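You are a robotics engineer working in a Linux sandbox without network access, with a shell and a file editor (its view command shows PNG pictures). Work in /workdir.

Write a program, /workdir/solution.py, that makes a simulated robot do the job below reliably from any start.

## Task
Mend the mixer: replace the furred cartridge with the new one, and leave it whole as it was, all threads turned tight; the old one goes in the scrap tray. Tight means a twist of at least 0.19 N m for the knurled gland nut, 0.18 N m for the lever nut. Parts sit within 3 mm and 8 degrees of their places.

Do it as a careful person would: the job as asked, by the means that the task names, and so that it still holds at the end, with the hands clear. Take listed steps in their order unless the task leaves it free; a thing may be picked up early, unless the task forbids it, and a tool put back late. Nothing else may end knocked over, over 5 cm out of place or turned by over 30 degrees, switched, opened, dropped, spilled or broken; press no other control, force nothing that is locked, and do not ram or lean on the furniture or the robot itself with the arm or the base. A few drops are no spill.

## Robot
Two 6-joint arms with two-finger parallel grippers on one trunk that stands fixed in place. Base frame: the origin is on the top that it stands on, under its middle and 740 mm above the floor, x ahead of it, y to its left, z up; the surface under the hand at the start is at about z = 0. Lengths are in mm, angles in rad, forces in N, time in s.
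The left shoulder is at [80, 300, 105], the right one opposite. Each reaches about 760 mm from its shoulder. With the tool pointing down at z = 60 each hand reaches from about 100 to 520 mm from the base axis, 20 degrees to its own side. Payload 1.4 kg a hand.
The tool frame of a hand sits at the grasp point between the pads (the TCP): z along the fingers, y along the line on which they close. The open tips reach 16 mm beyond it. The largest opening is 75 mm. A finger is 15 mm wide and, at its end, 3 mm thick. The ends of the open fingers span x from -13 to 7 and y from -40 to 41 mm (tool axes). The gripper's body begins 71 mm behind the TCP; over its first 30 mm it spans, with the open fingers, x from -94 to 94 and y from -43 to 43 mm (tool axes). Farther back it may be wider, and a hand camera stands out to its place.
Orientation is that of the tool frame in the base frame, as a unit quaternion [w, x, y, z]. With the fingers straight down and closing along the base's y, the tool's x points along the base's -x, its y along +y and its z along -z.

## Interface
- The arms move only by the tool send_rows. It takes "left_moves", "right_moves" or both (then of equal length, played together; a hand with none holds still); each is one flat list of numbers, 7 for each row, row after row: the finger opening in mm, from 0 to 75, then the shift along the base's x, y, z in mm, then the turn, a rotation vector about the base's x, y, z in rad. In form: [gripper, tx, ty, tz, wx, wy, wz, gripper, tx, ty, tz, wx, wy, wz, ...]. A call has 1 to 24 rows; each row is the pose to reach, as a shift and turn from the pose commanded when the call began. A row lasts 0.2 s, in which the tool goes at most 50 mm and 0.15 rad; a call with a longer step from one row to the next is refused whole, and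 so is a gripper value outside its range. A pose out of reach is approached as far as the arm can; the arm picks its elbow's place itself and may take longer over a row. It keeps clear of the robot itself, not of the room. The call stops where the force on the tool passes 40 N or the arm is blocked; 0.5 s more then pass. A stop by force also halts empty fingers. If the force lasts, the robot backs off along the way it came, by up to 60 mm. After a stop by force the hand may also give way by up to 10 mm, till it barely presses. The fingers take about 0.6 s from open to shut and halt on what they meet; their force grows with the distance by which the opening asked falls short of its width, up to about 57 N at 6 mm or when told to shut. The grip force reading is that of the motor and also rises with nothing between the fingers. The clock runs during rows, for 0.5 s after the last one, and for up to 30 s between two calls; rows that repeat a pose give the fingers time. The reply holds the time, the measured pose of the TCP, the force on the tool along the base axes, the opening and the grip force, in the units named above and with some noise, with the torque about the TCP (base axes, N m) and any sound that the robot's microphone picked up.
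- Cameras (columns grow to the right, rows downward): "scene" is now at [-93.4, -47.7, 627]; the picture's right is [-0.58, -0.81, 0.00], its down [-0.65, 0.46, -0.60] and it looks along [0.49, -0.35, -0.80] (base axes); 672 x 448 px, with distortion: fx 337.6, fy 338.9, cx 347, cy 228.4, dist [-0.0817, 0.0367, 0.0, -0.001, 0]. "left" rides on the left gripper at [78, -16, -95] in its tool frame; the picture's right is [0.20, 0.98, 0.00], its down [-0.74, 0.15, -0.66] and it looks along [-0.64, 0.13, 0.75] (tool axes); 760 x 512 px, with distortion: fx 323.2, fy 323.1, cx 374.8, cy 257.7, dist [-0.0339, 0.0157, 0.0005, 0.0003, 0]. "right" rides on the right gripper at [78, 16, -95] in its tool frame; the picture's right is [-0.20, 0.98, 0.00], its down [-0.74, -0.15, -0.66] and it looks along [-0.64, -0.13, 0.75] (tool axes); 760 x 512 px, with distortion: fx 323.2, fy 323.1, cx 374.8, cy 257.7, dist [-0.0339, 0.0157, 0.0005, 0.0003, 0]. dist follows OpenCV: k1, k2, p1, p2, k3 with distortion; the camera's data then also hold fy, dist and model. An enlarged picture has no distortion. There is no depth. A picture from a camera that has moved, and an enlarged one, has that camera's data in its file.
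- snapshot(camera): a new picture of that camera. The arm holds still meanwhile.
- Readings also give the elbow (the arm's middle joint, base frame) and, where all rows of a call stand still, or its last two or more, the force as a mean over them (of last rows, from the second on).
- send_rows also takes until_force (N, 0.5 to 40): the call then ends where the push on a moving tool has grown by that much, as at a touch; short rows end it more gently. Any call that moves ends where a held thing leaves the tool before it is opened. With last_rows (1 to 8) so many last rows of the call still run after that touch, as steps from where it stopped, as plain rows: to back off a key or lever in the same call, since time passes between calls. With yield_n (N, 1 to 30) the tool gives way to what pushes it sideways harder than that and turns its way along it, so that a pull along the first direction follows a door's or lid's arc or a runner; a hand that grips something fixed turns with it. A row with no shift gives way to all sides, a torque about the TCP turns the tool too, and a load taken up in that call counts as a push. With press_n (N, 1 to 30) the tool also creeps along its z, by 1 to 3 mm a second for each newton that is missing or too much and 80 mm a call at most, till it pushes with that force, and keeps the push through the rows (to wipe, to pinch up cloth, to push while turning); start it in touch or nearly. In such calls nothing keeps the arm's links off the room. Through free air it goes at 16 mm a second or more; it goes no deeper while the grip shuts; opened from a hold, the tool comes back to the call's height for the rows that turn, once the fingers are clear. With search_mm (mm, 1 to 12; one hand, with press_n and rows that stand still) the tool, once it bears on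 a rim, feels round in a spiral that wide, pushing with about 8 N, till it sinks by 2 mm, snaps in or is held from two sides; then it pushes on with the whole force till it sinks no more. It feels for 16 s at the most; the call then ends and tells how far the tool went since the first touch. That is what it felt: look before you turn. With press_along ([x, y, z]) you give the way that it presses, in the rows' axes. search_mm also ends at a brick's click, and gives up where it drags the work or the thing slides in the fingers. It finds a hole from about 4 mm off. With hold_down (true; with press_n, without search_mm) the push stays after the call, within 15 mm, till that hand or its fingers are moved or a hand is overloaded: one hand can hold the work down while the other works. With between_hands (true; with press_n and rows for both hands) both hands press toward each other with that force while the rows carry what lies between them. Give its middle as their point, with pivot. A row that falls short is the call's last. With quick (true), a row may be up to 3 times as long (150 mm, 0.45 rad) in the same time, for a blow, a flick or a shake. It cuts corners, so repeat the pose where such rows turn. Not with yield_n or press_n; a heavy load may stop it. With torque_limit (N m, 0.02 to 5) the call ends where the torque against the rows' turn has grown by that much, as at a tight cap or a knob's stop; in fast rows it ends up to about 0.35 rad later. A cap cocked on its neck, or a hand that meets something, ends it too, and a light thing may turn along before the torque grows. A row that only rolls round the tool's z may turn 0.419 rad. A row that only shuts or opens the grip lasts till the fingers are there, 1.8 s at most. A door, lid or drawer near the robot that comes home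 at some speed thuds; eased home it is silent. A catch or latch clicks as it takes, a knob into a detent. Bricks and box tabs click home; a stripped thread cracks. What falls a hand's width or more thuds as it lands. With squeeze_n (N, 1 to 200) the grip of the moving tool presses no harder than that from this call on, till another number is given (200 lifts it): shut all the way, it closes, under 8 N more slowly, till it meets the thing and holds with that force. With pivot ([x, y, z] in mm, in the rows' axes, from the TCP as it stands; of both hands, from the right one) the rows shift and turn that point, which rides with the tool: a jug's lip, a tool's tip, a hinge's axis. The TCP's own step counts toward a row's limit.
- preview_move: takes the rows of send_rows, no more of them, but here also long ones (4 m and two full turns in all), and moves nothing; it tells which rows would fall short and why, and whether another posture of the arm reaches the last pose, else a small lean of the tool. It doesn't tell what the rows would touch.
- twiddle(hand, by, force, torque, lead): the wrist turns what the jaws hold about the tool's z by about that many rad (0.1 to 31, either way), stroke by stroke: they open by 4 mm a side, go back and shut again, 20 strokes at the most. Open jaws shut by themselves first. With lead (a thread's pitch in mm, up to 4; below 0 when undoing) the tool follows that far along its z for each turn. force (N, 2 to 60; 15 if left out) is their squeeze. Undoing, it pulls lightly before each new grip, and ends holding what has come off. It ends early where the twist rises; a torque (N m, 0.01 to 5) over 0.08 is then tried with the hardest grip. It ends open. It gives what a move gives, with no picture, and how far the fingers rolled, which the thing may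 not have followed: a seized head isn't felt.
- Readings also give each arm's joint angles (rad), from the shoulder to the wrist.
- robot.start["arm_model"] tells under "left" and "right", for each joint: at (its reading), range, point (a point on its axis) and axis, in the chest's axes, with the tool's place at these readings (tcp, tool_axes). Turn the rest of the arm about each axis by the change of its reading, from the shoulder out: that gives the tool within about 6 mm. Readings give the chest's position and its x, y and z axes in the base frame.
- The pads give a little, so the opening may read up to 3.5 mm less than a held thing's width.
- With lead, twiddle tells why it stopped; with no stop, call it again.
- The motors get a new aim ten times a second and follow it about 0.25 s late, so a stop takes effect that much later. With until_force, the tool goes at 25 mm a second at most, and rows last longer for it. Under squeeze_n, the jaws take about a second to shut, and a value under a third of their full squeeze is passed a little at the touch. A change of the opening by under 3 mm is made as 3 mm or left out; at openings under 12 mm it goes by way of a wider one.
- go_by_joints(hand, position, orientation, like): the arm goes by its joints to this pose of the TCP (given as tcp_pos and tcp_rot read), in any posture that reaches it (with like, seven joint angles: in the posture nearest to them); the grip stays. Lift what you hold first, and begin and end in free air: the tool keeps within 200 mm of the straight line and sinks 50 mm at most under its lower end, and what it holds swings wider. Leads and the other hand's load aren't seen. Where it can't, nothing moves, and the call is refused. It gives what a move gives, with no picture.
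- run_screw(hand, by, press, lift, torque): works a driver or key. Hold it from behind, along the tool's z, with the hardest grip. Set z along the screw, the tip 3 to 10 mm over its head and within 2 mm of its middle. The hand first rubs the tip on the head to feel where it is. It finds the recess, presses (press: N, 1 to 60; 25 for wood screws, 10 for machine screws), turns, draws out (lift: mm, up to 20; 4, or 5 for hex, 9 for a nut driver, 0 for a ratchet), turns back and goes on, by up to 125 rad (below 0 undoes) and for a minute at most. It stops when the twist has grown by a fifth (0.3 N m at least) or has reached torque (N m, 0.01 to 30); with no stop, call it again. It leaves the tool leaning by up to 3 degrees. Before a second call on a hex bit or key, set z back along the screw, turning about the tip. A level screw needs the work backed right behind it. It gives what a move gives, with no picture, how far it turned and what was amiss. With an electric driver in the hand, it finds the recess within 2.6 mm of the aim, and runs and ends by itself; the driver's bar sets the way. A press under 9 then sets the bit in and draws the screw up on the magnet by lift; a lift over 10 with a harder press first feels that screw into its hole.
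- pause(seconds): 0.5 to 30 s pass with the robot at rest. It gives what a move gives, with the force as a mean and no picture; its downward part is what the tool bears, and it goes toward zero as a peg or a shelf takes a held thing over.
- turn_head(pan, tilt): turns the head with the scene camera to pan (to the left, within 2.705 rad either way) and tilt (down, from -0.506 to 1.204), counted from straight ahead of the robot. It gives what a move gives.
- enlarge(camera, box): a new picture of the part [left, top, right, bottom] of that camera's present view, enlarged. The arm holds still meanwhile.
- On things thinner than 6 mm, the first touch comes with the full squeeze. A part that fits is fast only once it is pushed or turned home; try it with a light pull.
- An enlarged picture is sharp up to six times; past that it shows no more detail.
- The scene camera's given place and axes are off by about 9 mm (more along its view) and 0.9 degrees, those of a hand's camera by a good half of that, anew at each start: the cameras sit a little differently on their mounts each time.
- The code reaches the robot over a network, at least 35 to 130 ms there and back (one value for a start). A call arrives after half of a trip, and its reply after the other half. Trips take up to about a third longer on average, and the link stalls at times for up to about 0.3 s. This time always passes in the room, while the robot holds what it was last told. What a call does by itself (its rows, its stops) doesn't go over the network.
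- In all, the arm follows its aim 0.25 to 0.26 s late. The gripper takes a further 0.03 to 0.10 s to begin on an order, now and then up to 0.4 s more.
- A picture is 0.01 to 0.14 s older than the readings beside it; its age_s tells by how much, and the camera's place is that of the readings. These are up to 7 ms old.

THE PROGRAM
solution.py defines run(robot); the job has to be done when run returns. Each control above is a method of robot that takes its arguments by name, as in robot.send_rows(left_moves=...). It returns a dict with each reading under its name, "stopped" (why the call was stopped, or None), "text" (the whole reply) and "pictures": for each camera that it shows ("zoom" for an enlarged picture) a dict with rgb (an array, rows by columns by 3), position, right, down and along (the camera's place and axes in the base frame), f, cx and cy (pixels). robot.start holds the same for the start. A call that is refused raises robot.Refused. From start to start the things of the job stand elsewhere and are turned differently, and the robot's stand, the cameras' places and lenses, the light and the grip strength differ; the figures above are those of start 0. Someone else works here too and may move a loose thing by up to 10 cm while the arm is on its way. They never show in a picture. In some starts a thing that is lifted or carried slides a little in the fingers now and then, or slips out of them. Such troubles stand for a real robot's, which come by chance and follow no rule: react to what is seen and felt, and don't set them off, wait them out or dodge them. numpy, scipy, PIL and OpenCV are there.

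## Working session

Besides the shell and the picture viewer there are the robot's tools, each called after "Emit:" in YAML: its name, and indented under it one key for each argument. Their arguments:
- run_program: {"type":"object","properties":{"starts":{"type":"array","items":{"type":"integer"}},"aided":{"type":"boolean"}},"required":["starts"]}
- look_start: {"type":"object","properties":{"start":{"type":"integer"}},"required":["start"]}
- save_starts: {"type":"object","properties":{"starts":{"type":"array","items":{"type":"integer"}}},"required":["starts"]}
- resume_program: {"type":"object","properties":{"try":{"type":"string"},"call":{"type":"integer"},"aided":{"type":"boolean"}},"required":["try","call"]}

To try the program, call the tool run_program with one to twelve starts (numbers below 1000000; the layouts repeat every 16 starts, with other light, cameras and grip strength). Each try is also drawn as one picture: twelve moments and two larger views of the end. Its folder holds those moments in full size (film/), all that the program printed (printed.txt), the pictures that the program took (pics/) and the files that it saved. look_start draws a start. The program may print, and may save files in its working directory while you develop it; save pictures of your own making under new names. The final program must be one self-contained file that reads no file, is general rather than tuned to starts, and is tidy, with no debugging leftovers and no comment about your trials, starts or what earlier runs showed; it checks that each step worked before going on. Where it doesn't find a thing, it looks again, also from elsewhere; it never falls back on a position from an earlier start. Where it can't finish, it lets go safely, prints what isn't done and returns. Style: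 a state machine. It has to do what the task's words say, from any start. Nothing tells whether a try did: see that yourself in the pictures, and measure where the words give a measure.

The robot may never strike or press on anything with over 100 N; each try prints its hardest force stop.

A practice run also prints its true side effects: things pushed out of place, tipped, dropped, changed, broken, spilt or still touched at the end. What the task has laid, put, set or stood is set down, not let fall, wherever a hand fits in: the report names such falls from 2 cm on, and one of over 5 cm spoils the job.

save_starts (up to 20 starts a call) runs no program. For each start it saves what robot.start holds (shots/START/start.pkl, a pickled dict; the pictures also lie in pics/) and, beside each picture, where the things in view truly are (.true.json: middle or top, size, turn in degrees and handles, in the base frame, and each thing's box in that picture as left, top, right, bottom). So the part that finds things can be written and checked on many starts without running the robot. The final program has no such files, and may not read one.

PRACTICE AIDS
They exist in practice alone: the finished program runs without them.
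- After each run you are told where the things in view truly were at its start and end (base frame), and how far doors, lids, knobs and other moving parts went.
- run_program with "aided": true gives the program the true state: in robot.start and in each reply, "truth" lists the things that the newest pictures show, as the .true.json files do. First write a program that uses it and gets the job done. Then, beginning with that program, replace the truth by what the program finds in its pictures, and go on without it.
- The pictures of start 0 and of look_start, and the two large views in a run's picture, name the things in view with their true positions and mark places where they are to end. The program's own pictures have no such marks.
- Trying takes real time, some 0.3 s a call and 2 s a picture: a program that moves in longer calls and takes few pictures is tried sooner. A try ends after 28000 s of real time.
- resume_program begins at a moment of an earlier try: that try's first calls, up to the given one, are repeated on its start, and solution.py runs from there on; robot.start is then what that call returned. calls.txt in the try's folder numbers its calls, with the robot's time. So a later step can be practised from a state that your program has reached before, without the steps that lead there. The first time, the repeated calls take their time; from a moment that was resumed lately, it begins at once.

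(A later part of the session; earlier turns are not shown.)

```bash
cd /workdir && cat src/a_geom.py src/b_vision.py
```

```text
import heapq
import itertools

import cv2
import numpy as np
from scipy.ndimage import gaussian_filter1d

# ---------------------------------------------------------------- geometry

UP = np.array([0.0, 0.0, 1.0])
DOWN = np.diag([-1.0, 1.0, -1.0])


def vec(*values):
    return np.array(values, float)


def unit(v):
    return v / np.maximum(np.linalg.norm(v, axis=-1, keepdims=True), 1e-12)


def wrap(angle, period=2 * np.pi):
    return (angle + period / 2) % period - period / 2


def turn(v):
    """Rotation matrix of a rotation vector."""
    return cv2.Rodrigues(np.array(v, float))[0]


def turn_z(angle):
    return turn([0, 0, angle])


def turn_of(R):
    """Rotation vector of a rotation matrix."""
    s = vec(R[2, 1] - R[1, 2], R[0, 2] - R[2, 0], R[1, 0] - R[0, 1]) / 2
    c = (np.trace(R) - 1) / 2
    if c < -0.99:
        return cv2.Rodrigues(np.ascontiguousarray(R))[0].ravel()
    n = np.linalg.norm(s)
    return s * (np.arctan2(n, c) / n) if n > 1e-12 else s


def from_quaternion(q):
    q = unit(np.array(q, float))
    return turn(2 * np.arctan2(np.linalg.norm(q[1:]), q[0]) * unit(q[1:]))


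def to_quaternion(R):
    v = turn_of(R)
    half = np.linalg.norm(v) / 2
    return [float(np.cos(half))] + (np.sin(half) * unit(v)).tolist()


class Pose:
    """A place and an orientation; a @ b chains poses, pose(points) maps points."""

    def __init__(self, p=(0, 0, 0), R=None):
        self.p = np.array(p, float)
        self.R = np.eye(3) if R is None else R

    def __matmul__(self, other):
        return Pose(self(other.p), self.R @ other.R)

    def __call__(self, points):
        return np.asarray(points, float) @ self.R.T + self.p

    def inverse(self):
        return Pose(-self.R.T @ self.p, self.R.T)

    def moved(self, x):
        """Shifted by x[:3], and turned about its own origin by x[3:] if given."""
        return Pose(self.p + x[:3], turn(x[3:]) @ self.R if len(x) > 3 else self.R)

    def raised(self, dz):
        return self.moved(UP * dz)

    def swung(self, v, about):
        """Turned by a rotation vector about a point."""
        return Pose(about + turn(v) @ (self.p - about), turn(v) @ self.R)

    def minus(self, other):
        return np.r_[self.p - other.p, turn_of(self.R @ other.R.T)]

    @property
    def yaw(self):
        return np.arctan2(self.R[1, 0], self.R[0, 0])


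def jacobian(function, x, step=1e-4):
    y = function(x)
    return y, np.stack([(function(x + step * e) - y) / step for e in np.eye(len(x))], -1)


# ---------------------------------------------------------------- kinematics

SIDE = {'left': 1.0, 'right': -1.0}
LINKS = vec(264, 60, 245, 74)
UPPER_ARM, FOREARM, FOREARM_BEND, WRIST_LINK = LINKS[0], np.hypot(*LINKS[1:3]), np.arctan2(*LINKS[1:3]), LINKS[3]
WRIST_TO_TCP = vec(44.0, 0.0, 166.3)
PINCH = vec(0, 0, 13)
JOINT_MIN = vec(-2.583, -1.536, 0.035, -1.536, 0.035, -2.059)
JOINT_MAX = vec(3.019, 2.059, 3.054, 1.536, 3.106, 2.059)


def arm_base(hand):
    return vec(60, 300 * SIDE[hand], 0)


def hand_at(point, yaw, pitch):
    """The tool's pose with the pinch between its fingertips at this point, facing yaw; a pitch below 0 leans it back."""
    R = turn_z(yaw) @ turn([0, pitch, 0]) @ DOWN
    return Pose(point - R @ PINCH, R)


def heading(tool):
    """The yaw that the tool faces."""
    return np.arctan2(-tool.R[0, 1], tool.R[1, 1])


def pitch_of(tool):
    return -np.arcsin(tool.R[:, 2] @ turn_z(heading(tool))[:, 0])


def chain(hand, q):
    """The places of the shoulder, the elbow, the forearm's heel and the two wrist hinges, and the tool's pose."""
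    s = SIDE[hand]
    slopes = vec(q[1], q[1] + q[2] - np.pi / 2, q[1] + q[2], q[1] + q[2] + q[3])
    links = LINKS[:, None] * np.stack([np.sin(slopes), np.zeros(4), np.cos(slopes)], 1)
    plane = turn_z(-s * q[0])
    hinges = arm_base(hand) + np.cumsum(np.vstack([vec(20, 0, 105), links]), axis=0) @ plane.T
    R = plane @ turn([0, slopes[3], 0]) @ turn([-s * (q[4] - np.pi / 2), 0, 0]) @ turn_z(-s * q[5])
    return hinges, Pose(hinges[4] + R @ WRIST_TO_TCP, R)


def forward(hand, q):
    """The tool's pose at these six joint angles."""
    return chain(hand, q)[1]


def inverse(hand, pose):
    """The joint angles (elbow up) for this pose of the tool; None if it is too far."""
    s = SIDE[hand]
    wrist = pose(-WRIST_TO_TCP) - arm_base(hand)
    azimuth = np.arctan2(wrist[1], wrist[0])
    R = turn_z(-azimuth) @ pose.R
    slope = np.arctan2(R[0, 2], R[2, 2]) % (2 * np.pi)
    out = np.hypot(wrist[0], wrist[1]) - 20 - WRIST_LINK * np.sin(slope)
    up = wrist[2] - 105 - WRIST_LINK * np.cos(slope)
    c = (out ** 2 + up ** 2 - UPPER_ARM ** 2 - FOREARM ** 2) / (2 * UPPER_ARM * FOREARM)
    if abs(c) > 1:
        return None
    bend = np.arccos(c)
    shoulder = np.arctan2(out, up) - np.arctan2(FOREARM * np.sin(bend), UPPER_ARM + FOREARM * c)
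    elbow = bend + FOREARM_BEND
    return vec(-s * azimuth, shoulder, elbow, slope - shoulder - elbow,
               np.arccos(np.clip(-s * R[1, 2], -1, 1)), -s * np.arctan2(R[1, 0], R[1, 1]))


def joint_room(q):
    """How far the nearest joint is from its end; the stretched elbow counts as an end."""
    if q is None:
        return -1.0
    return min((q - JOINT_MIN).min(), (JOINT_MAX - q).min(), (q[2] - FOREARM_BEND - 0.35) / 2)


FINGER_BALLS = np.array([[0, 2, 11, 6], [-8, 3, 0, 9], [-3, 5, -16, 11], [-24, 4, -16, 12], [-4, 12, -42, 14],
                         [-34, 12, -42, 16], [-20, 8, -72, 26], [-55, 8, -72, 26]], float)
HAND_BALLS = np.array([[-44, 24, -100, 42], [-44, -24, -100, 42], [0, 0, -95, 30], [-44, 0, -160, 45],
                       [35, 8, -108, 26], [78, 16, -100, 30]], float)
ARM_BALLS = np.array([[0, 50], [0.2, 42], [0.4, 40], [0.6, 40], [0.8, 45], [1, 55], [2, 52], [2.2, 50], [2.4, 42], [2.6, 40], [2.8, 42],
                      [3, 46], [3.5, 50], [4, 50]])
SHOULDER_BALLS = 2 * len(FINGER_BALLS) + len(HAND_BALLS) + np.arange(2)


def balls(hand, q, opening):
    """Balls (x, y, z, radius) that fill the arm: the fingers' first, then the hand's, then the links'."""
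    hinges, tool = chain(hand, q)
    finger = FINGER_BALLS + [0, opening / 2, 0, 0]
    near = np.vstack([finger, finger * [1, -1, 1, 1], HAND_BALLS * [1, -SIDE[hand], 1, 1]])
    links = np.stack([np.interp(ARM_BALLS[:, 0], range(5), column) for column in hinges.T], 1)
    return np.c_[np.vstack([tool(near[:, :3]), links]), np.r_[near[:, 3], ARM_BALLS[:, 1]]]


# ---------------------------------------------------------------- pictures

class View:
    """A picture with its lens and the pose of its camera (axes: right, down, along)."""

    def __init__(self, picture, pose=None):
        if pose is None:
            u, _, v = np.linalg.svd(np.array([picture[k] for k in ('right', 'down', 'along')], float).T)
            pose = Pose(picture['position'], u @ v)
        self.pose = pose
        self.focal = vec(picture['f'], picture.get('fy', picture['f']))
        self.centre = vec(picture['cx'], picture['cy'])
        self.lens = np.array(picture.get('dist', np.zeros(5)), float)
        self.image = picture['rgb'].astype(np.float32)
        self.size = vec(*self.image.shape[1::-1])
        self.blind = np.zeros(self.image.shape[:2], np.uint8)

    def local_pixels(self, points):
        z = np.maximum(points[..., 2], 1.0)
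        x, y = points[..., 0] / z, points[..., 1] / z
        r2 = np.minimum(x * x + y * y, 4.0)
        k1, k2, p1, p2, k3 = self.lens
        gain = 1 + r2 * (k1 + r2 * (k2 + r2 * k3))
        bent = [x * gain + 2 * p1 * x * y + p2 * (r2 + 2 * x * x), y * gain + p1 * (r2 + 2 * y * y) + 2 * p2 * x * y]
        return np.stack(bent, -1) * self.focal + self.centre

    def pixels(self, points, pose=None):
        pose = pose or self.pose
        return self.local_pixels((np.asarray(points, float) - pose.p) @ pose.R)

    def rays(self, pixels):
        pixels = np.asarray(pixels, float)
        flat = (pixels - self.centre) / self.focal
        one = np.ones(flat.shape[:-1] + (1,))
        for _ in range(6):
            flat = flat - (self.local_pixels(100 * np.concatenate([flat, one], -1)) - pixels) / self.focal
        return unit(np.concatenate([flat, one], -1) @ self.pose.R.T)

    def on_level(self, pixels, z):
        rays = self.rays(pixels)
        return self.pose.p + rays * (z - self.pose.p[2]) / np.minimum(rays[..., 2:], -1e-3)

    def shows(self, pixels, margin=4):
        """Which pixels lie in the picture and are not covered."""
        inside = np.clip(pixels, margin, self.size - 1 - margin)
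        return (inside == pixels).all(-1) & (self.blind[inside[..., 1].astype(int), inside[..., 0].astype(int)] == 0)

    def cover(self, points, margin):
        """Marks the outline of these points, widened by so many mm, as showing nothing of use."""
        hull = cv2.convexHull(np.clip(self.pixels(points), -8000, 8000).astype(np.int32))
        cv2.fillConvexPoly(self.blind, hull, 1)
        cv2.polylines(self.blind, [hull], True, 1, int(2 * margin * self.pixels_per_mm(points.mean(0))) + 1)

    def colours(self, pixels, image=None):
        uv = np.asarray(pixels, np.float32)
        grid = uv.reshape(-1, uv.shape[-2], 2)
        found = cv2.remap(self.image if image is None else image, grid[..., 0], grid[..., 1], cv2.INTER_LINEAR,
                          borderMode=cv2.BORDER_REPLICATE)
        return found.reshape(uv.shape[:-1] + (3,))

    def pixels_per_mm(self, point):
        return self.focal[0] / max((point - self.pose.p) @ self.pose.R[:, 2], 20.0)

    def balance(self, gain):
        """Scale the colours so that the green mat has its usual tone; gain serves where too little mat shows."""
        pixels = np.stack(np.meshgrid(*(np.arange(4, n, 8) for n in self.size)), -1)
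        near = np.linalg.norm((self.on_level(pixels, 0) - self.pose.p)[..., :2], axis=-1) < 450
        some = self.colours(pixels)[near]
        mat = some[(some[:, 1] > 1.1 * some[:, 0]) & (some[:, 1] > 1.02 * some[:, 2]) & (some[:, 1] > 60)]
        if len(mat) > 0.08 * near.size:
            gain = np.float32([126, 157, 134]) / np.median(mat[mat[:, 1] >= np.median(mat[:, 1])], 0)
        self.image = self.image * gain
        return gain


def is_mat(c):
    return (c[..., 1] > 1.06 * c[..., 0]) & (c[..., 1] > 0.98 * c[..., 2]) & (c[..., 1] > 30)


def is_wood(c):
    r, g, b = c[..., 0], c[..., 1], c[..., 2]
    return (r > 1.04 * g) & (r < 1.55 * g) & (b < 0.86 * g) & (r > 40)


def is_grey(c):
    return (c[..., 2] > 0.78 * c[..., 1]) & (c[..., 0] < 1.2 * c[..., 1])


def is_red(c):
    r, g, b = c[..., 0], c[..., 1], c[..., 2]
    return (r > 1.7 * g) & (r > 1.7 * b) & (r > 50) & (b > 0.6 * g)


def is_blue(c):
    return (c[..., 2] > 1.25 * c[..., 1]) & (c[..., 2] > 1.5 * c[..., 0]) & (c[..., 2] > 45)


def is_dot(c):
    return is_red(c) | is_blue(c)


def is_orange(c):
    r, g, b = c[..., 0], c[..., 1], c[..., 2]
    return (r > 1.4 * g) & (r < 2.6 * g) & (b < 0.55 * g) & (r > 70)


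def is_brass(c):
    return (c[..., 2] < 0.6 * c[..., 1]) & (c[..., 0] > 0.85 * c[..., 1]) & (c[..., 0] < 1.8 * c[..., 1])


def is_white(c):
    return (c.min(-1) > 110) & (np.ptp(c, axis=-1) < 0.18 * c.max(-1)) & (c[..., 0] > 0.94 * c[..., 1])


def is_not_white(c):
    return ~is_white(c)


def is_not_mat(c):
    return ~is_mat(c)


def is_dark(c):
    return (c.max(-1) < 100) & (np.ptp(c, axis=-1) < 26)


class Edge:
    """A kind of edge: a score that falls across it by `least` or more, and a test of the colours on its two sides.

    A score with three channels may change either way.
    """

    def __init__(self, score, least, sides):
        self.score, self.least, self.sides = score, least, sides

    def find(self, view, pixels, normals, reach):
        """The offset of the best such edge along each normal, and whether there is one."""
        half = int(2 * (reach + 3))
        t = np.arange(-half, half + 1) * 0.5
        colours = view.colours(pixels[:, None] + normals[:, None] * t[None, :, None])
        fall = -6 * gaussian_filter1d(self.score(colours), 2, axis=1, order=1, mode='nearest')
        fall = np.linalg.norm(fall, axis=2) if fall.ndim == 3 else fall
        smooth = gaussian_filter1d(colours, 1.5, axis=1, mode='nearest')
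        peak = (fall >= np.roll(fall, 1, 1)) & (fall > np.roll(fall, -1, 1)) & (fall > self.least)
        peak &= self.sides(np.roll(smooth, 5, 1), np.roll(smooth, -5, 1)) & (np.abs(t) <= reach)
        merit = np.where(peak, np.minimum(fall, 4 * self.least) * (1 - 0.6 * np.abs(t) / reach), 0)
        k, row = np.clip(merit.argmax(1), 1, len(t) - 2), np.arange(len(pixels))
        a, b, c = fall[row, k - 1], fall[row, k], fall[row, k + 1]
        offset = t[k] + 0.25 * (a - c) / np.minimum(a - 2 * b + c, -1e-6)
        return offset, (merit[row, k] > 0) & view.shows(pixels + normals * offset[:, None])


WOOD_EDGE = Edge(lambda c: c[..., 0] - 0.8 * c[..., 1], 10, lambda a, b: is_wood(a) & is_mat(b))
SCREW_EDGE = Edge(lambda c: c[..., 2] - 0.6 * c[..., 0], 10, lambda a, b: is_grey(a) & (b[..., 2] < 0.86 * b[..., 1]))
RED_EDGE = Edge(lambda c: c[..., 0] - 1.3 * c[..., 1], 20, lambda a, b: is_red(a) & ~is_red(b) & ~is_dark(b))
BLUE_EDGE = Edge(lambda c: c[..., 2] - 0.7 * c[..., 0], 20, lambda a, b: is_blue(a) & ~is_blue(b) & ~is_dark(b))
ANY_EDGE = Edge(lambda c: c, 14, lambda a, b: True)
DARK_EDGE = Edge(lambda c: -c.max(-1), 25, lambda a, b: is_dark(a) & (b.max(-1) > a.max(-1) + 30))


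def circle(radius, z, count=48, at=(0, 0)):
    a = np.arange(count) * 2 * np.pi / count
    return np.stack([at[0] + radius * np.cos(a), at[1] + radius * np.sin(a), np.full(count, float(z))], 1)


def drum(radius, z0, z1, count=48, at=(0, 0)):
    return np.vstack([circle(radius, z0, count, at), circle(radius, z1, count, at)])


def block(xs, ys, zs):
    return np.array([[x, y, z] for x in xs for y in ys for z in zs], float)


def edge_normals(project, points, along):
    d = project(points + 0.05 * unit(along)) - project(points - 0.05 * unit(along))
    return unit(np.stack([d[:, 1], -d[:, 0]], 1))


class Solid:
    """A convex solid whose outline shows as a kind of edge; gap is the spacing of the probes in mm."""

    def __init__(self, corners, edge, gap=1.5):
        self.corners, self.edge, self.gap = corners, edge, gap

    def probes(self, project):
        hull = cv2.convexHull(project(self.corners).astype(np.float32), returnPoints=False).ravel()
        start, step = self.corners[hull], self.corners[np.roll(hull, -1)] - self.corners[hull]
        length = np.maximum(np.linalg.norm(step, axis=1), 1e-6)
        ends = np.cumsum(length)
        s = np.arange(self.gap / 2, ends[-1], self.gap)
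        k = np.searchsorted(ends, s)
        points = start[k] + step[k] * (1 - (ends[k] - s) / length[k])[:, None]
        return points, edge_normals(project, points, step[k])


class Lines:
    """Points on fixed edges, with the directions in which these run."""

    def __init__(self, points, along, edge):
        self.points, self.along, self.edge = points, along, edge

    def probes(self, project):
        return self.points, edge_normals(project, self.points, self.along)


class Fit:
    """Moves the parameters x of project(x, points) until the shapes lie on their edges in the view.

    spread is the covariance of x beforehand; reaches are the search widths in mm, coarse to fine.
    Afterwards `weight` is the information that the picture gave, and `share` the part of each outline found.
    """

    def __init__(self, view, project, shapes, spread, reaches, scale, start=None):
        prior = np.linalg.inv(spread)
        self.x = np.zeros(len(prior)) if start is None else start
        for reach in reaches:
            reach = max(reach * scale, 2.0)
            points, normals, seen, owner, counts = self.measure(view, project, shapes, reach)
            noise = max(reach / 5, 0.15 * scale, 0.4)
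            for _ in range(5):
                miss, slope = jacobian(lambda x: ((project(x, points) - seen) * normals).sum(1), self.x)
                weights = 1 / (1 + (miss / noise) ** 2) ** 2 / (3 * noise) ** 2
                self.weight = slope.T @ (slope * weights[:, None])
                self.x = self.x - np.linalg.solve(self.weight + prior, slope.T @ (weights * miss) + prior @ self.x)
        good = np.abs(miss) < 2.2 * noise
        self.count = np.bincount(owner[good], minlength=len(shapes))
        self.share, self.shown = self.count / np.maximum(counts, 1), counts
        self.spread = np.linalg.inv(self.weight + prior)
        self.seen, self.miss = seen, miss / scale

    def measure(self, view, project, shapes, reach):
        found, counts = [], []
        for i, shape in enumerate(shapes):
            points, normals = shape.probes(lambda p: project(self.x, p))
            pixels = project(self.x, points)
            offset, ok = shape.edge.find(view, pixels, normals, reach)
            found.append((points[ok], normals[ok], (pixels + normals * offset[:, None])[ok], np.full(ok.sum(), i)))
            counts.append(view.shows(pixels).sum())
        return [np.concatenate(column) for column in zip(*found)] + [np.array(counts)]


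# ---------------------------------------------------------------- the fingers and the mixer's board

def nominal_mount(hand):
    """The pose of a hand's camera in its tool frame, as built."""
    s = -SIDE[hand]
    along = unit(vec(-0.6431, -0.1332 * s, 0.7541))
    right = unit(np.cross(along, UP))
    return Pose([77.8, 16.1 * s, -95.1], np.array([right, np.cross(along, right), along]).T)


FINGER_CORNERS = np.array([[5.1, 0.04, 15.4], [5.75, 2.71, 16.2], [5.9, 7.58, -11.7], [6.1, 23.55, -50.4],
                           [-5.2, 0.07, 15.6], [-37.1, 1.44, -19.55], [-17.9, 0.1, 1.6]])
FINGER_LINES = [(1, 2, 0.15, 0.9, 14, 1), (2, 3, 0.1, 0.75, 20, 1), (0, 1, 0.3, 0.7, 3, 1),
                (0, 4, 0.3, 0.8, 6, -1), (4, 6, 0.15, 0.9, 10, -1), (6, 5, 0.1, 1.0, 10, -1)]


def finger_outline(opening):
    shapes = []
    for side in (1, -1):
        corners = FINGER_CORNERS * [1, side, 1] + [0, side * opening / 2, 0]
        for i, j, first, last, count, sense in FINGER_LINES:
            t = np.linspace(first, last, count)[:, None]
            along = np.tile((corners[j] - corners[i]) * side * sense, (count, 1))
            shapes.append(Lines(corners[i] * (1 - t) + corners[j] * t, along, DARK_EDGE))
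    return shapes


def finger_corners(opening):
    corners = np.vstack([FINGER_CORNERS, block((6, -45), (0, 23), (-50,))]) + [0, opening / 2, 0]
    return corners, corners * [1, -1, 1]


BOARD_CORNERS = block((-60.2, 60.2), (-95.2, 95.2), (0, 10))
BOARD_SHAPES = [Solid(BOARD_CORNERS, WOOD_EDGE, 3.0)]
BOARD_SHAPES += [Solid(circle(3.7, 11.5, 24, (x, y)), SCREW_EDGE, 1.0) for x in (-50, 50) for y in (-85, 85)]
BOARD_SHAPES += [Solid(drum(10.2, 62.3 * s, 78.2 * s, 32)[:, [0, 2, 1]] + 21 * UP, edge, 2.5)
                 for s, edge in ((1, RED_EDGE), (-1, BLUE_EDGE))]
```

```bash
cd /workdir && cat src/c_things.py src/f_sight.py
```

```text
# ---------------------------------------------------------------- things and how they are found

def segment(a, b, gap):
    """Points along a line, and its direction at each."""
    count = max(int(np.linalg.norm(b - a) / gap), 1)
    return a + (b - a) * (np.arange(count)[:, None] + 0.5) / count, np.tile(b - a, (count, 1))


def outside(gaps):
    """The signed distance to a solid, from the distances to its pairs of faces."""
    return np.linalg.norm(np.maximum(gaps, 0), axis=-1) + np.minimum(gaps.max(-1), 0)


class Drum:
    """An upright cylinder, perhaps with a bevelled rim and a bore."""

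    def __init__(self, radius, low, high, bevel=0.0, bore=0.0):
        self.radius, self.low, self.high, self.bevel, self.bore = radius, low, high, bevel, bore
        self.corners = drum(radius, low, high, 12)
        self.skin = np.vstack([circle(r, z, count) for z in np.linspace(low, high, int((high - low) / 25) + 2)
                               for r, count in ((radius, int(radius / 3) + 3), (radius / 2, 3))])

    def distance(self, p):
        r, z = np.hypot(p[..., 0], p[..., 1]), p[..., 2]
        side = np.maximum(r - self.radius, self.bore - r) if self.bore else r - self.radius
        d = outside(np.stack([side, np.maximum(self.low - z, z - self.high)], -1))
        return np.maximum(d, (r - self.radius + z - self.high + self.bevel) / np.sqrt(2))

    def wires(self, eye, up, gap):
        rims = [(self.radius, self.low), (self.radius, self.high - self.bevel)]
        rims += [(self.radius - self.bevel, self.high)] * (self.bevel > 1.2)
        rims += [(self.bore, self.high)] * (self.bore > 0) + [(self.bore, self.low)] * (self.bore > self.high - self.low)
        for radius, z in rims:
            points = circle(radius, z, int(2 * np.pi * radius / gap) + 1)
            yield points, np.cross(UP, points)
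        aside = np.arccos(self.radius / max(np.hypot(*eye[:2]), self.radius))
        for angle in (aside, -aside) * int(aside > 0):
            foot = turn_z(np.arctan2(eye[1], eye[0]) + angle)[:, 0] * self.radius
            yield segment(foot + UP * self.low, foot + UP * (self.high - self.bevel), gap)


class Box:
    """A box. One that mirrors its surroundings shows only the face that is up."""

    def __init__(self, xs, ys, zs, mirrors=False):
        self.corners, self.mirrors = block(xs, ys, zs), mirrors
        self.middle, self.half = self.corners.mean(0), np.ptp(self.corners, axis=0) / 2
        self.skin = block(*(np.linspace(a, b, min(int((b - a) / 15), 5) + 2) for a, b in (xs, ys, zs)))

    def distance(self, p):
        return outside(np.abs(p - self.middle) - self.half)

    def wires(self, eye, up, gap):
        axis = np.abs(up).argmax()
        shows = (self.corners - self.middle)[:, axis] * up[axis] * self.mirrors >= 0
        for i, bit in itertools.product(range(8), (1, 2, 4)):
            if not i & bit and shows[i] and shows[i | bit]:
                yield segment(self.corners[i], self.corners[i | bit], gap)


class Dot(Box):
    """A round patch on a level face."""

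    def __init__(self, x, y, z, radius):
        super().__init__((x, x), (y, y), (z, z))
        self.radius = radius

    def wires(self, eye, up, gap):
        points = circle(self.radius, 0, int(2 * np.pi * self.radius / gap) + 1)
        yield points + self.middle, np.cross(UP, points)


class Easel:
    """A sheet that stands on its lower edge, along y, and leans back toward x."""

    def __init__(self, lean, width, height):
        self.lean, self.width, self.height = lean, width, height
        self.corners = self.face((-1, 1), (0, 1))

    def face(self, across, up):
        """Points on the sheet; both arguments are shares, from -1 to 1 and from 0 to 1."""
        return np.array([[self.lean * u, self.width * a, self.height * u] for a in across for u in up], float)

    def distance(self, p):
        front = p @ unit(vec(-self.height, 0, self.lean))
        return outside(np.stack([front, p[..., 0] - self.lean, np.abs(p[..., 1]) - self.width], -1))


class Thing:
    """A thing made of solids. marks are pairs of a colour test and points that should show that colour;
    it looks the same when turned by `period` (0 for a round thing)."""

    def __init__(self, name, solids, marks=(), period=0.0):
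        self.name, self.solids, self.marks, self.period = name, solids, marks, period
        self.corners = np.vstack([solid.corners for solid in solids])
        self.pose = None

    def distance(self, points, pose=None):
        local = (pose or self.pose).inverse()(points)
        return np.min([solid.distance(local) for solid in self.solids], axis=0)

    def outline(self, view, pose, others=(), gap=1.2):
        """The edges that the view should show of the thing at this pose."""
        eye = view.pose.p
        wires = [wire for solid in self.solids for wire in solid.wires(pose.inverse()(eye), pose.R[2], gap)]
        points, along = (np.vstack(column) for column in zip(*wires))
        world = pose(points)
        sight = world[:, None] + unit(eye - world)[:, None] * np.geomspace(0.8, 110, 22)[:, None]
        clear = self.distance(sight, pose).min(1) > -0.12
        for other in others:
            clear &= other.distance(sight).min(1) > -0.12
        return Lines(points[clear], along[clear], ANY_EDGE)

    def yaws(self, step):
        return np.arange(0, self.period - 1e-6, step) if self.period else np.zeros(1)

    def scan(self, views, middle, radius, step=3.0, rest=Pose(), yaws=None, count=4):
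        """The best places on the table by colour alone, as pairs of a score (-1 to 1) and a pose."""
        extent = np.linalg.norm(rest(self.corners)[:, :2], axis=1).max()
        pad = int((extent + 40) / step)
        ticks = step * np.arange(-int(radius / step) - pad, int(radius / step) + pad + 1)
        grid = np.stack(np.meshgrid(ticks + middle[0], ticks + middle[1], 0.0, indexing='ij'), -1)[:, :, 0]
        size, maps = len(ticks) - 2 * pad, {}

        def votes(test, z):
            if (test, z) not in maps:
                total = weight = np.zeros(grid.shape[:2], np.float32)
                for view in views:
                    pixels = view.pixels(grid + UP * z)
                    shown = view.shows(pixels)
                    total, weight = total + shown * (2 * test(view.colours(pixels)) - 1), weight + shown
                maps[test, z] = (total / np.maximum(weight, 1)).astype(np.float32)
            return maps[test, z]

        yaws = self.yaws(1.2 * step / extent) if yaws is None else yaws
        best, best_yaw = np.full((size, size), -2.0, np.float32), np.zeros((size, size))
        for yaw in yaws:
            shares = np.zeros((len(self.marks), size, size), np.float32)
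            for share, (test, points) in zip(shares, self.marks):
                for x, y, z in rest(points) @ turn_z(yaw).T:
                    i, j = pad + round(x / step), pad + round(y / step)
                    share += votes(test, round(z))[i:i + size, j:j + size] / len(points)
            score = 0.7 * shares.mean(0) + 0.3 * shares.min(0)
            best_yaw[score > best] = yaw
            best = np.maximum(best, score)
        grid, found = grid[pad:-pad, pad:-pad], []
        best = cv2.GaussianBlur(best, (0, 0), 0.7)
        for _ in range(count):
            k = np.unravel_index(best.argmax(), best.shape)
            found.append((best[k], Pose(grid[k], turn_z(best_yaw[k])) @ rest))
            best[np.linalg.norm(grid - grid[k], axis=2) < 0.6 * extent] = -2
        return found

    def sweep(self, view, poses, shifts, others=(), blur=0.7):
        """The one of these poses, moved by one of these shifts, whose edges fit the view best."""
        scale = view.pixels_per_mm(poses[0].p)
        image = cv2.GaussianBlur(view.image, (0, 0), max(blur * scale, 0.8))
        reach, found = max(blur * scale, 1.0), []
        for pose in poses:
            points, normals = self.outline(view, pose, others, 3 * blur).probes(lambda p: view.pixels(pose(p)))
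            if not len(points):
                return poses[0]
            pixels = view.pixels(pose(points) + shifts[:, None])
            across, along = (np.linalg.norm(view.colours(pixels + reach * n, image) - view.colours(pixels - reach * n, image), axis=2)
                             for n in (normals, normals[:, ::-1] * [1, -1]))
            merit = (view.shows(pixels) * (across - along) / (np.maximum(across, along) + 20)).mean(1)
            found.append((merit.max(), pose.moved(shifts[merit.argmax()])))
        return max(found, key=lambda pair: pair[0])[1]

    def sight(self, view, pose, spread, reaches, others=()):
        """Fits the thing's edges to the view, from a pose whose shift and turn have this covariance."""
        x, scale = np.zeros(6), view.pixels_per_mm(pose.p)
        for some in (reaches[:-1], reaches[-1:]):
            outline = self.outline(view, pose.moved(x), others)
            if len(outline.points) < 10:
                return Sighting(pose, 0.0, 0)
            fit = Fit(view, lambda x, p: view.pixels(pose.moved(x)(p)), [outline], spread, some, scale, x)
            x = fit.x
        return Sighting(pose.moved(x), fit.share[0] * min(fit.shown[0] / 40, 1), self.colour_share(view, pose.moved(x)))

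    def colour_share(self, view, pose):
        """The share of its first marks that show their colour."""
        test, points = self.marks[0]
        pixels = view.pixels(pose(points))
        shown = view.shows(pixels)
        return test(view.colours(pixels))[shown].mean() if shown.any() else 1.0


class Sighting:
    """A pose fitted to a picture, with the shares of the edges and of the colours that bear it out."""

    def __init__(self, pose, edges, colours):
        self.pose, self.edges, self.colours = pose, edges, colours
        self.sure = edges > 0.75 or (edges > 0.5 and colours > 0.3)


THREAD = 2 * np.pi * 3


class Part(Thing):
    """A part of the mixer. Its origin is the middle of its underside, which sits at the height `seat`.

    The fingertips take it at the height `hold`, where it is `width` wide. On its way to the seat it passes
    narrow places at the heights `gates` above the seat. A nut has a thread of `pitch` mm, and is
    `wound` so many rad onto it.
    """

    def __init__(self, name, solids, marks, seat, hold, width, weight, gates, period=0.0, pitch=0.0, squeeze=30):
        super().__init__(name, solids, marks, period)
        self.seat, self.hold, self.width, self.weight = seat, hold, width, weight
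        self.gates, self.pitch, self.squeeze = gates, pitch, squeeze
        self.height, self.opening = self.corners[:, 2].max(), min(width + 20, 75)
        self.rest, self.wound, self.tight = Pose(), THREAD, True


def cartridge(name, colour):
    solids = [Drum(17.4, 0, 40, 0.5), Box((-1.5, 1.5), (-20, 20), (9, 22)), Drum(12, 40, 60, 0.5),
              Box((-5, 5), (-5, 5), (60, 78)), Drum(2.8, 78, 89, 0.8)]
    marks = [(is_white, circle(10, 54, 8)), (colour, np.vstack([circle(15, 37, 8), circle(8, 24, 4)])), (is_mat, circle(32, 50, 6))]
    return Part(name, solids, marks, 34, 50, 24, 0.6, (22, 13), period=np.pi, squeeze=45)


def ring(name, colour, radius, height, seat):
    marks = [(colour, circle((radius + 13.3) / 2, height - 1, 12)), (is_mat, circle(radius + 7, height, 8))]
    return Part(name, [Drum(radius, 0, height, bore=13.3)], marks, seat, height - 1.2, 2 * radius, 0.1, (94 - seat,), squeeze=20)


def lever():
    solids = [Box((-15, 15), (-15, 15), (0, 16), True), Box((-71, -15), (-7.4, 7.4), (3, 16), True),
              Box((-3.3, 3.3), (-3.3, 3.3), (15, 16), True), Dot(-60.5, 3.5, 16, 2.9), Dot(-60.5, -3.5, 16, 2.9)]
    marks = [(is_not_mat, np.vstack([block((-10, 10), (-10, 10), (16,)), block((-66, -54, -42, -30), (-4, 4), (16,))])),
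             (is_dot, block((-60.5,), (-3.5, 3.5), (16,))),
             (is_mat, np.vstack([block((-60, -40), (-22, 22), (16,)), block((-86, 28), (0,), (16,))]))]
    part = Part('lever', solids, marks, 100, 7.5, 30, 0.6, (23, 14), period=2 * np.pi, squeeze=60)
    part.rest = Pose().swung(vec(0, -0.052, 0), vec(-15, 0, 0))
    return part


def mixer_parts():
    """The parts from the top down, and then the new cartridge."""
    return [
        Part('lever nut', [Drum(12.9, 0, 16, 3.2)], [(is_dark, circle(8, 12, 8)), (is_mat, circle(27, 8, 8))],
             116, 8.3, 25.5, 0.1, (7,), pitch=1.0, squeeze=60),
        lever(),
        Part('chrome sleeve', [Drum(28.5, 0, 58, 3.0, 8.5)], [(is_not_mat, circle(18, 58, 12)), (is_mat, circle(38, 58, 8))],
             40, 38, 56.8, 0.8, (45, 18), squeeze=40),
        ring('red ring', is_red, 16.8, 9, 85),
        Part('gland nut', [Drum(25, 0, 37, 1.5, 13)], [(is_brass, circle(19, 37, 12)), (is_mat, circle(36, 37, 8))],
             48, 20, 50, 1.0, (34, 12), pitch=1.5, squeeze=60),
        ring('white ring', is_white, 17.5, 8, 74),
        cartridge('furred cartridge', is_not_mat),
        cartridge('new cartridge', is_blue)]


def mixer_body():
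    solids = [Box((-60, 60), (-95, 95), (0, 10)), Box((-11, 11), (-78, 78), (10, 32)), Drum(25, 10, 38), Drum(21, 38, 56, bore=18.3)]
    marks = [(is_wood, block((-52, -34, 34, 52), (-86, -66, -44, 44, 66, 86), (10,))),
             (is_mat, np.vstack([block((-70, 70), (-85, -55, 55, 85), (5,)), block((-45, 0, 45), (-105, 105), (5,))]))]
    return Thing('mixer', solids, marks, np.pi)


def scrap_tray():
    rim = np.vstack([block((-52, 52), (-52, -20, 20, 52), (18,)), block((-20, 20), (-52, 52), (18,))])
    round_it = np.vstack([block((-75, 75), (-45, 0, 45), (14,)), block((-45, 0, 45), (-75, 75), (14,))])
    return Thing('scrap tray', [Box((-60, 60), (-60, 60), (0, 25))], [(is_red, rim), (is_mat, round_it)], np.pi / 2)


def bottle():
    return Thing('bottle', [Drum(33, 0, 104)], [(is_orange, drum(16, 12, 80, 6))])


def leaflet():
    sheet, along, levels = Easel(139, 210, 265), np.linspace(-0.95, 0.95, 9), (0.1, 0.3, 0.5, 0.7, 0.9)
    inside = np.vstack([sheet.face(along, (0.05, 0.3, 0.87)), sheet.face((-0.95, 0.95), levels)])
    marks = [(is_white, inside), (is_mat, sheet.face(along, (-0.05, 1.06))), (is_not_white, sheet.face((-1.07, 1.07), levels))]
    return Thing('leaflet', [sheet, Box((0, 193), (-210, 210), (0, 4))], marks, 2 * np.pi)


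# ---------------------------------------------------------------- looking about

def doubt(shift, lean, yaw, axes=np.eye(3)):
    """The covariance of a pose, from the doubt of its shifts along these axes, its lean and its yaw."""
    turned = np.kron(np.eye(2), axes)
    return turned @ np.diag(np.r_[shift, np.broadcast_to(lean, 2), yaw] ** 2) @ turned.T


def square_of_shifts(reach, step, axes=np.eye(3)[:2]):
    ticks = np.arange(-reach, reach + step / 2, step)
    return block(ticks, ticks, (0,))[:, :2] @ axes


def cover_balls(view, rows, margin):
    for row in rows:
        if (row[:3] - view.pose.p) @ view.pose.R[:, 2] > row[3]:
            view.cover(row[None, :3], row[3] + margin)


def board_in_scene(view, mixer):
    """The pose of the mixer's board, with its hot end on the left; None if the view doesn't show it."""
    score, pose = mixer.scan([view], vec(300, 0), 520, 5.0, count=1)[0]
    if score < 0.55:
        return None
    ends = view.colours(view.pixels(pose(block((-3, 3), (-74, -70, -66, 66, 70, 74), (24,))))).reshape(2, 2, 3, 3).mean((0, 2))
    warmth = ends[:, 0] - ends[:, 2]
    return pose if warmth[1] > warmth[0] else pose @ Pose(R=turn_z(np.pi))


def sharpen_board(view, pose):
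    def project(x, points):
        return view.pixels(pose.moved(vec(x[0], x[1], 0, 0, 0, x[2]))(points))

    x = Fit(view, project, BOARD_SHAPES[:1], np.diag([10, 10, 0.1]) ** 2, (12, 8, 5, 3), view.pixels_per_mm(pose.p)).x
    return pose.moved(vec(x[0], x[1], 0, 0, 0, x[2]))


def rib_evidence(view, part, pose):
    """How well the view bears out a cartridge's ribs at this pose, against the pose a quarter turn on."""
    ribs, shares = Thing('ribs', part.solids[1:2]), []
    rest = Thing('rest', part.solids[:1] + part.solids[2:])
    for tried in (pose, pose @ Pose(R=turn_z(np.pi / 2))):
        rest.pose = tried
        outline = ribs.outline(view, tried, [rest], 0.5)
        if len(outline.points) < 4:
            shares.append(0.0)
            continue
        points, normals = outline.probes(lambda p: view.pixels(tried(p)))
        pixels = view.pixels(tried(points))
        found = ANY_EDGE.find(view, pixels, normals, max(0.6 * view.pixels_per_mm(pose.p), 1.5))[1]
        shares.append((found - 0.4)[view.shows(pixels)].sum())
    return shares[0] - shares[1]


def standing(view, thing, pose, others, reach=8.0, swing=0.25):
    """Fits a thing that stands about at this pose; swing is the doubt of its yaw."""
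    keyed = thing.period > 0
    yaws = np.arange(-swing, swing + 0.01, 0.06) if thing.period > np.pi or thing.period == np.pi / 2 else [0]
    pose = thing.sweep(view, [pose @ Pose(R=turn_z(yaw)) for yaw in yaws], square_of_shifts(reach, 1.2), others)
    if thing.period == np.pi:
        pose = thing.sight(view, pose, doubt((2, 2, 2), 0.01, 0.001), (2, 1, 0.6), others).pose
        yaws = np.arange(-min(swing, 0.8), min(swing, 0.8), 0.05)
        pose = thing.sweep(view, [pose @ Pose(R=turn_z(yaw)) for yaw in yaws], np.zeros((1, 3)), others, 0.35)
    return thing.sight(view, pose, doubt((2, 2, 2), 0.01, 0.05 if keyed else 0.001), (2, 1.2, 0.7, 0.5), others)


def upright(pose):
    return Pose(pose.p, turn_z(pose.yaw))
```

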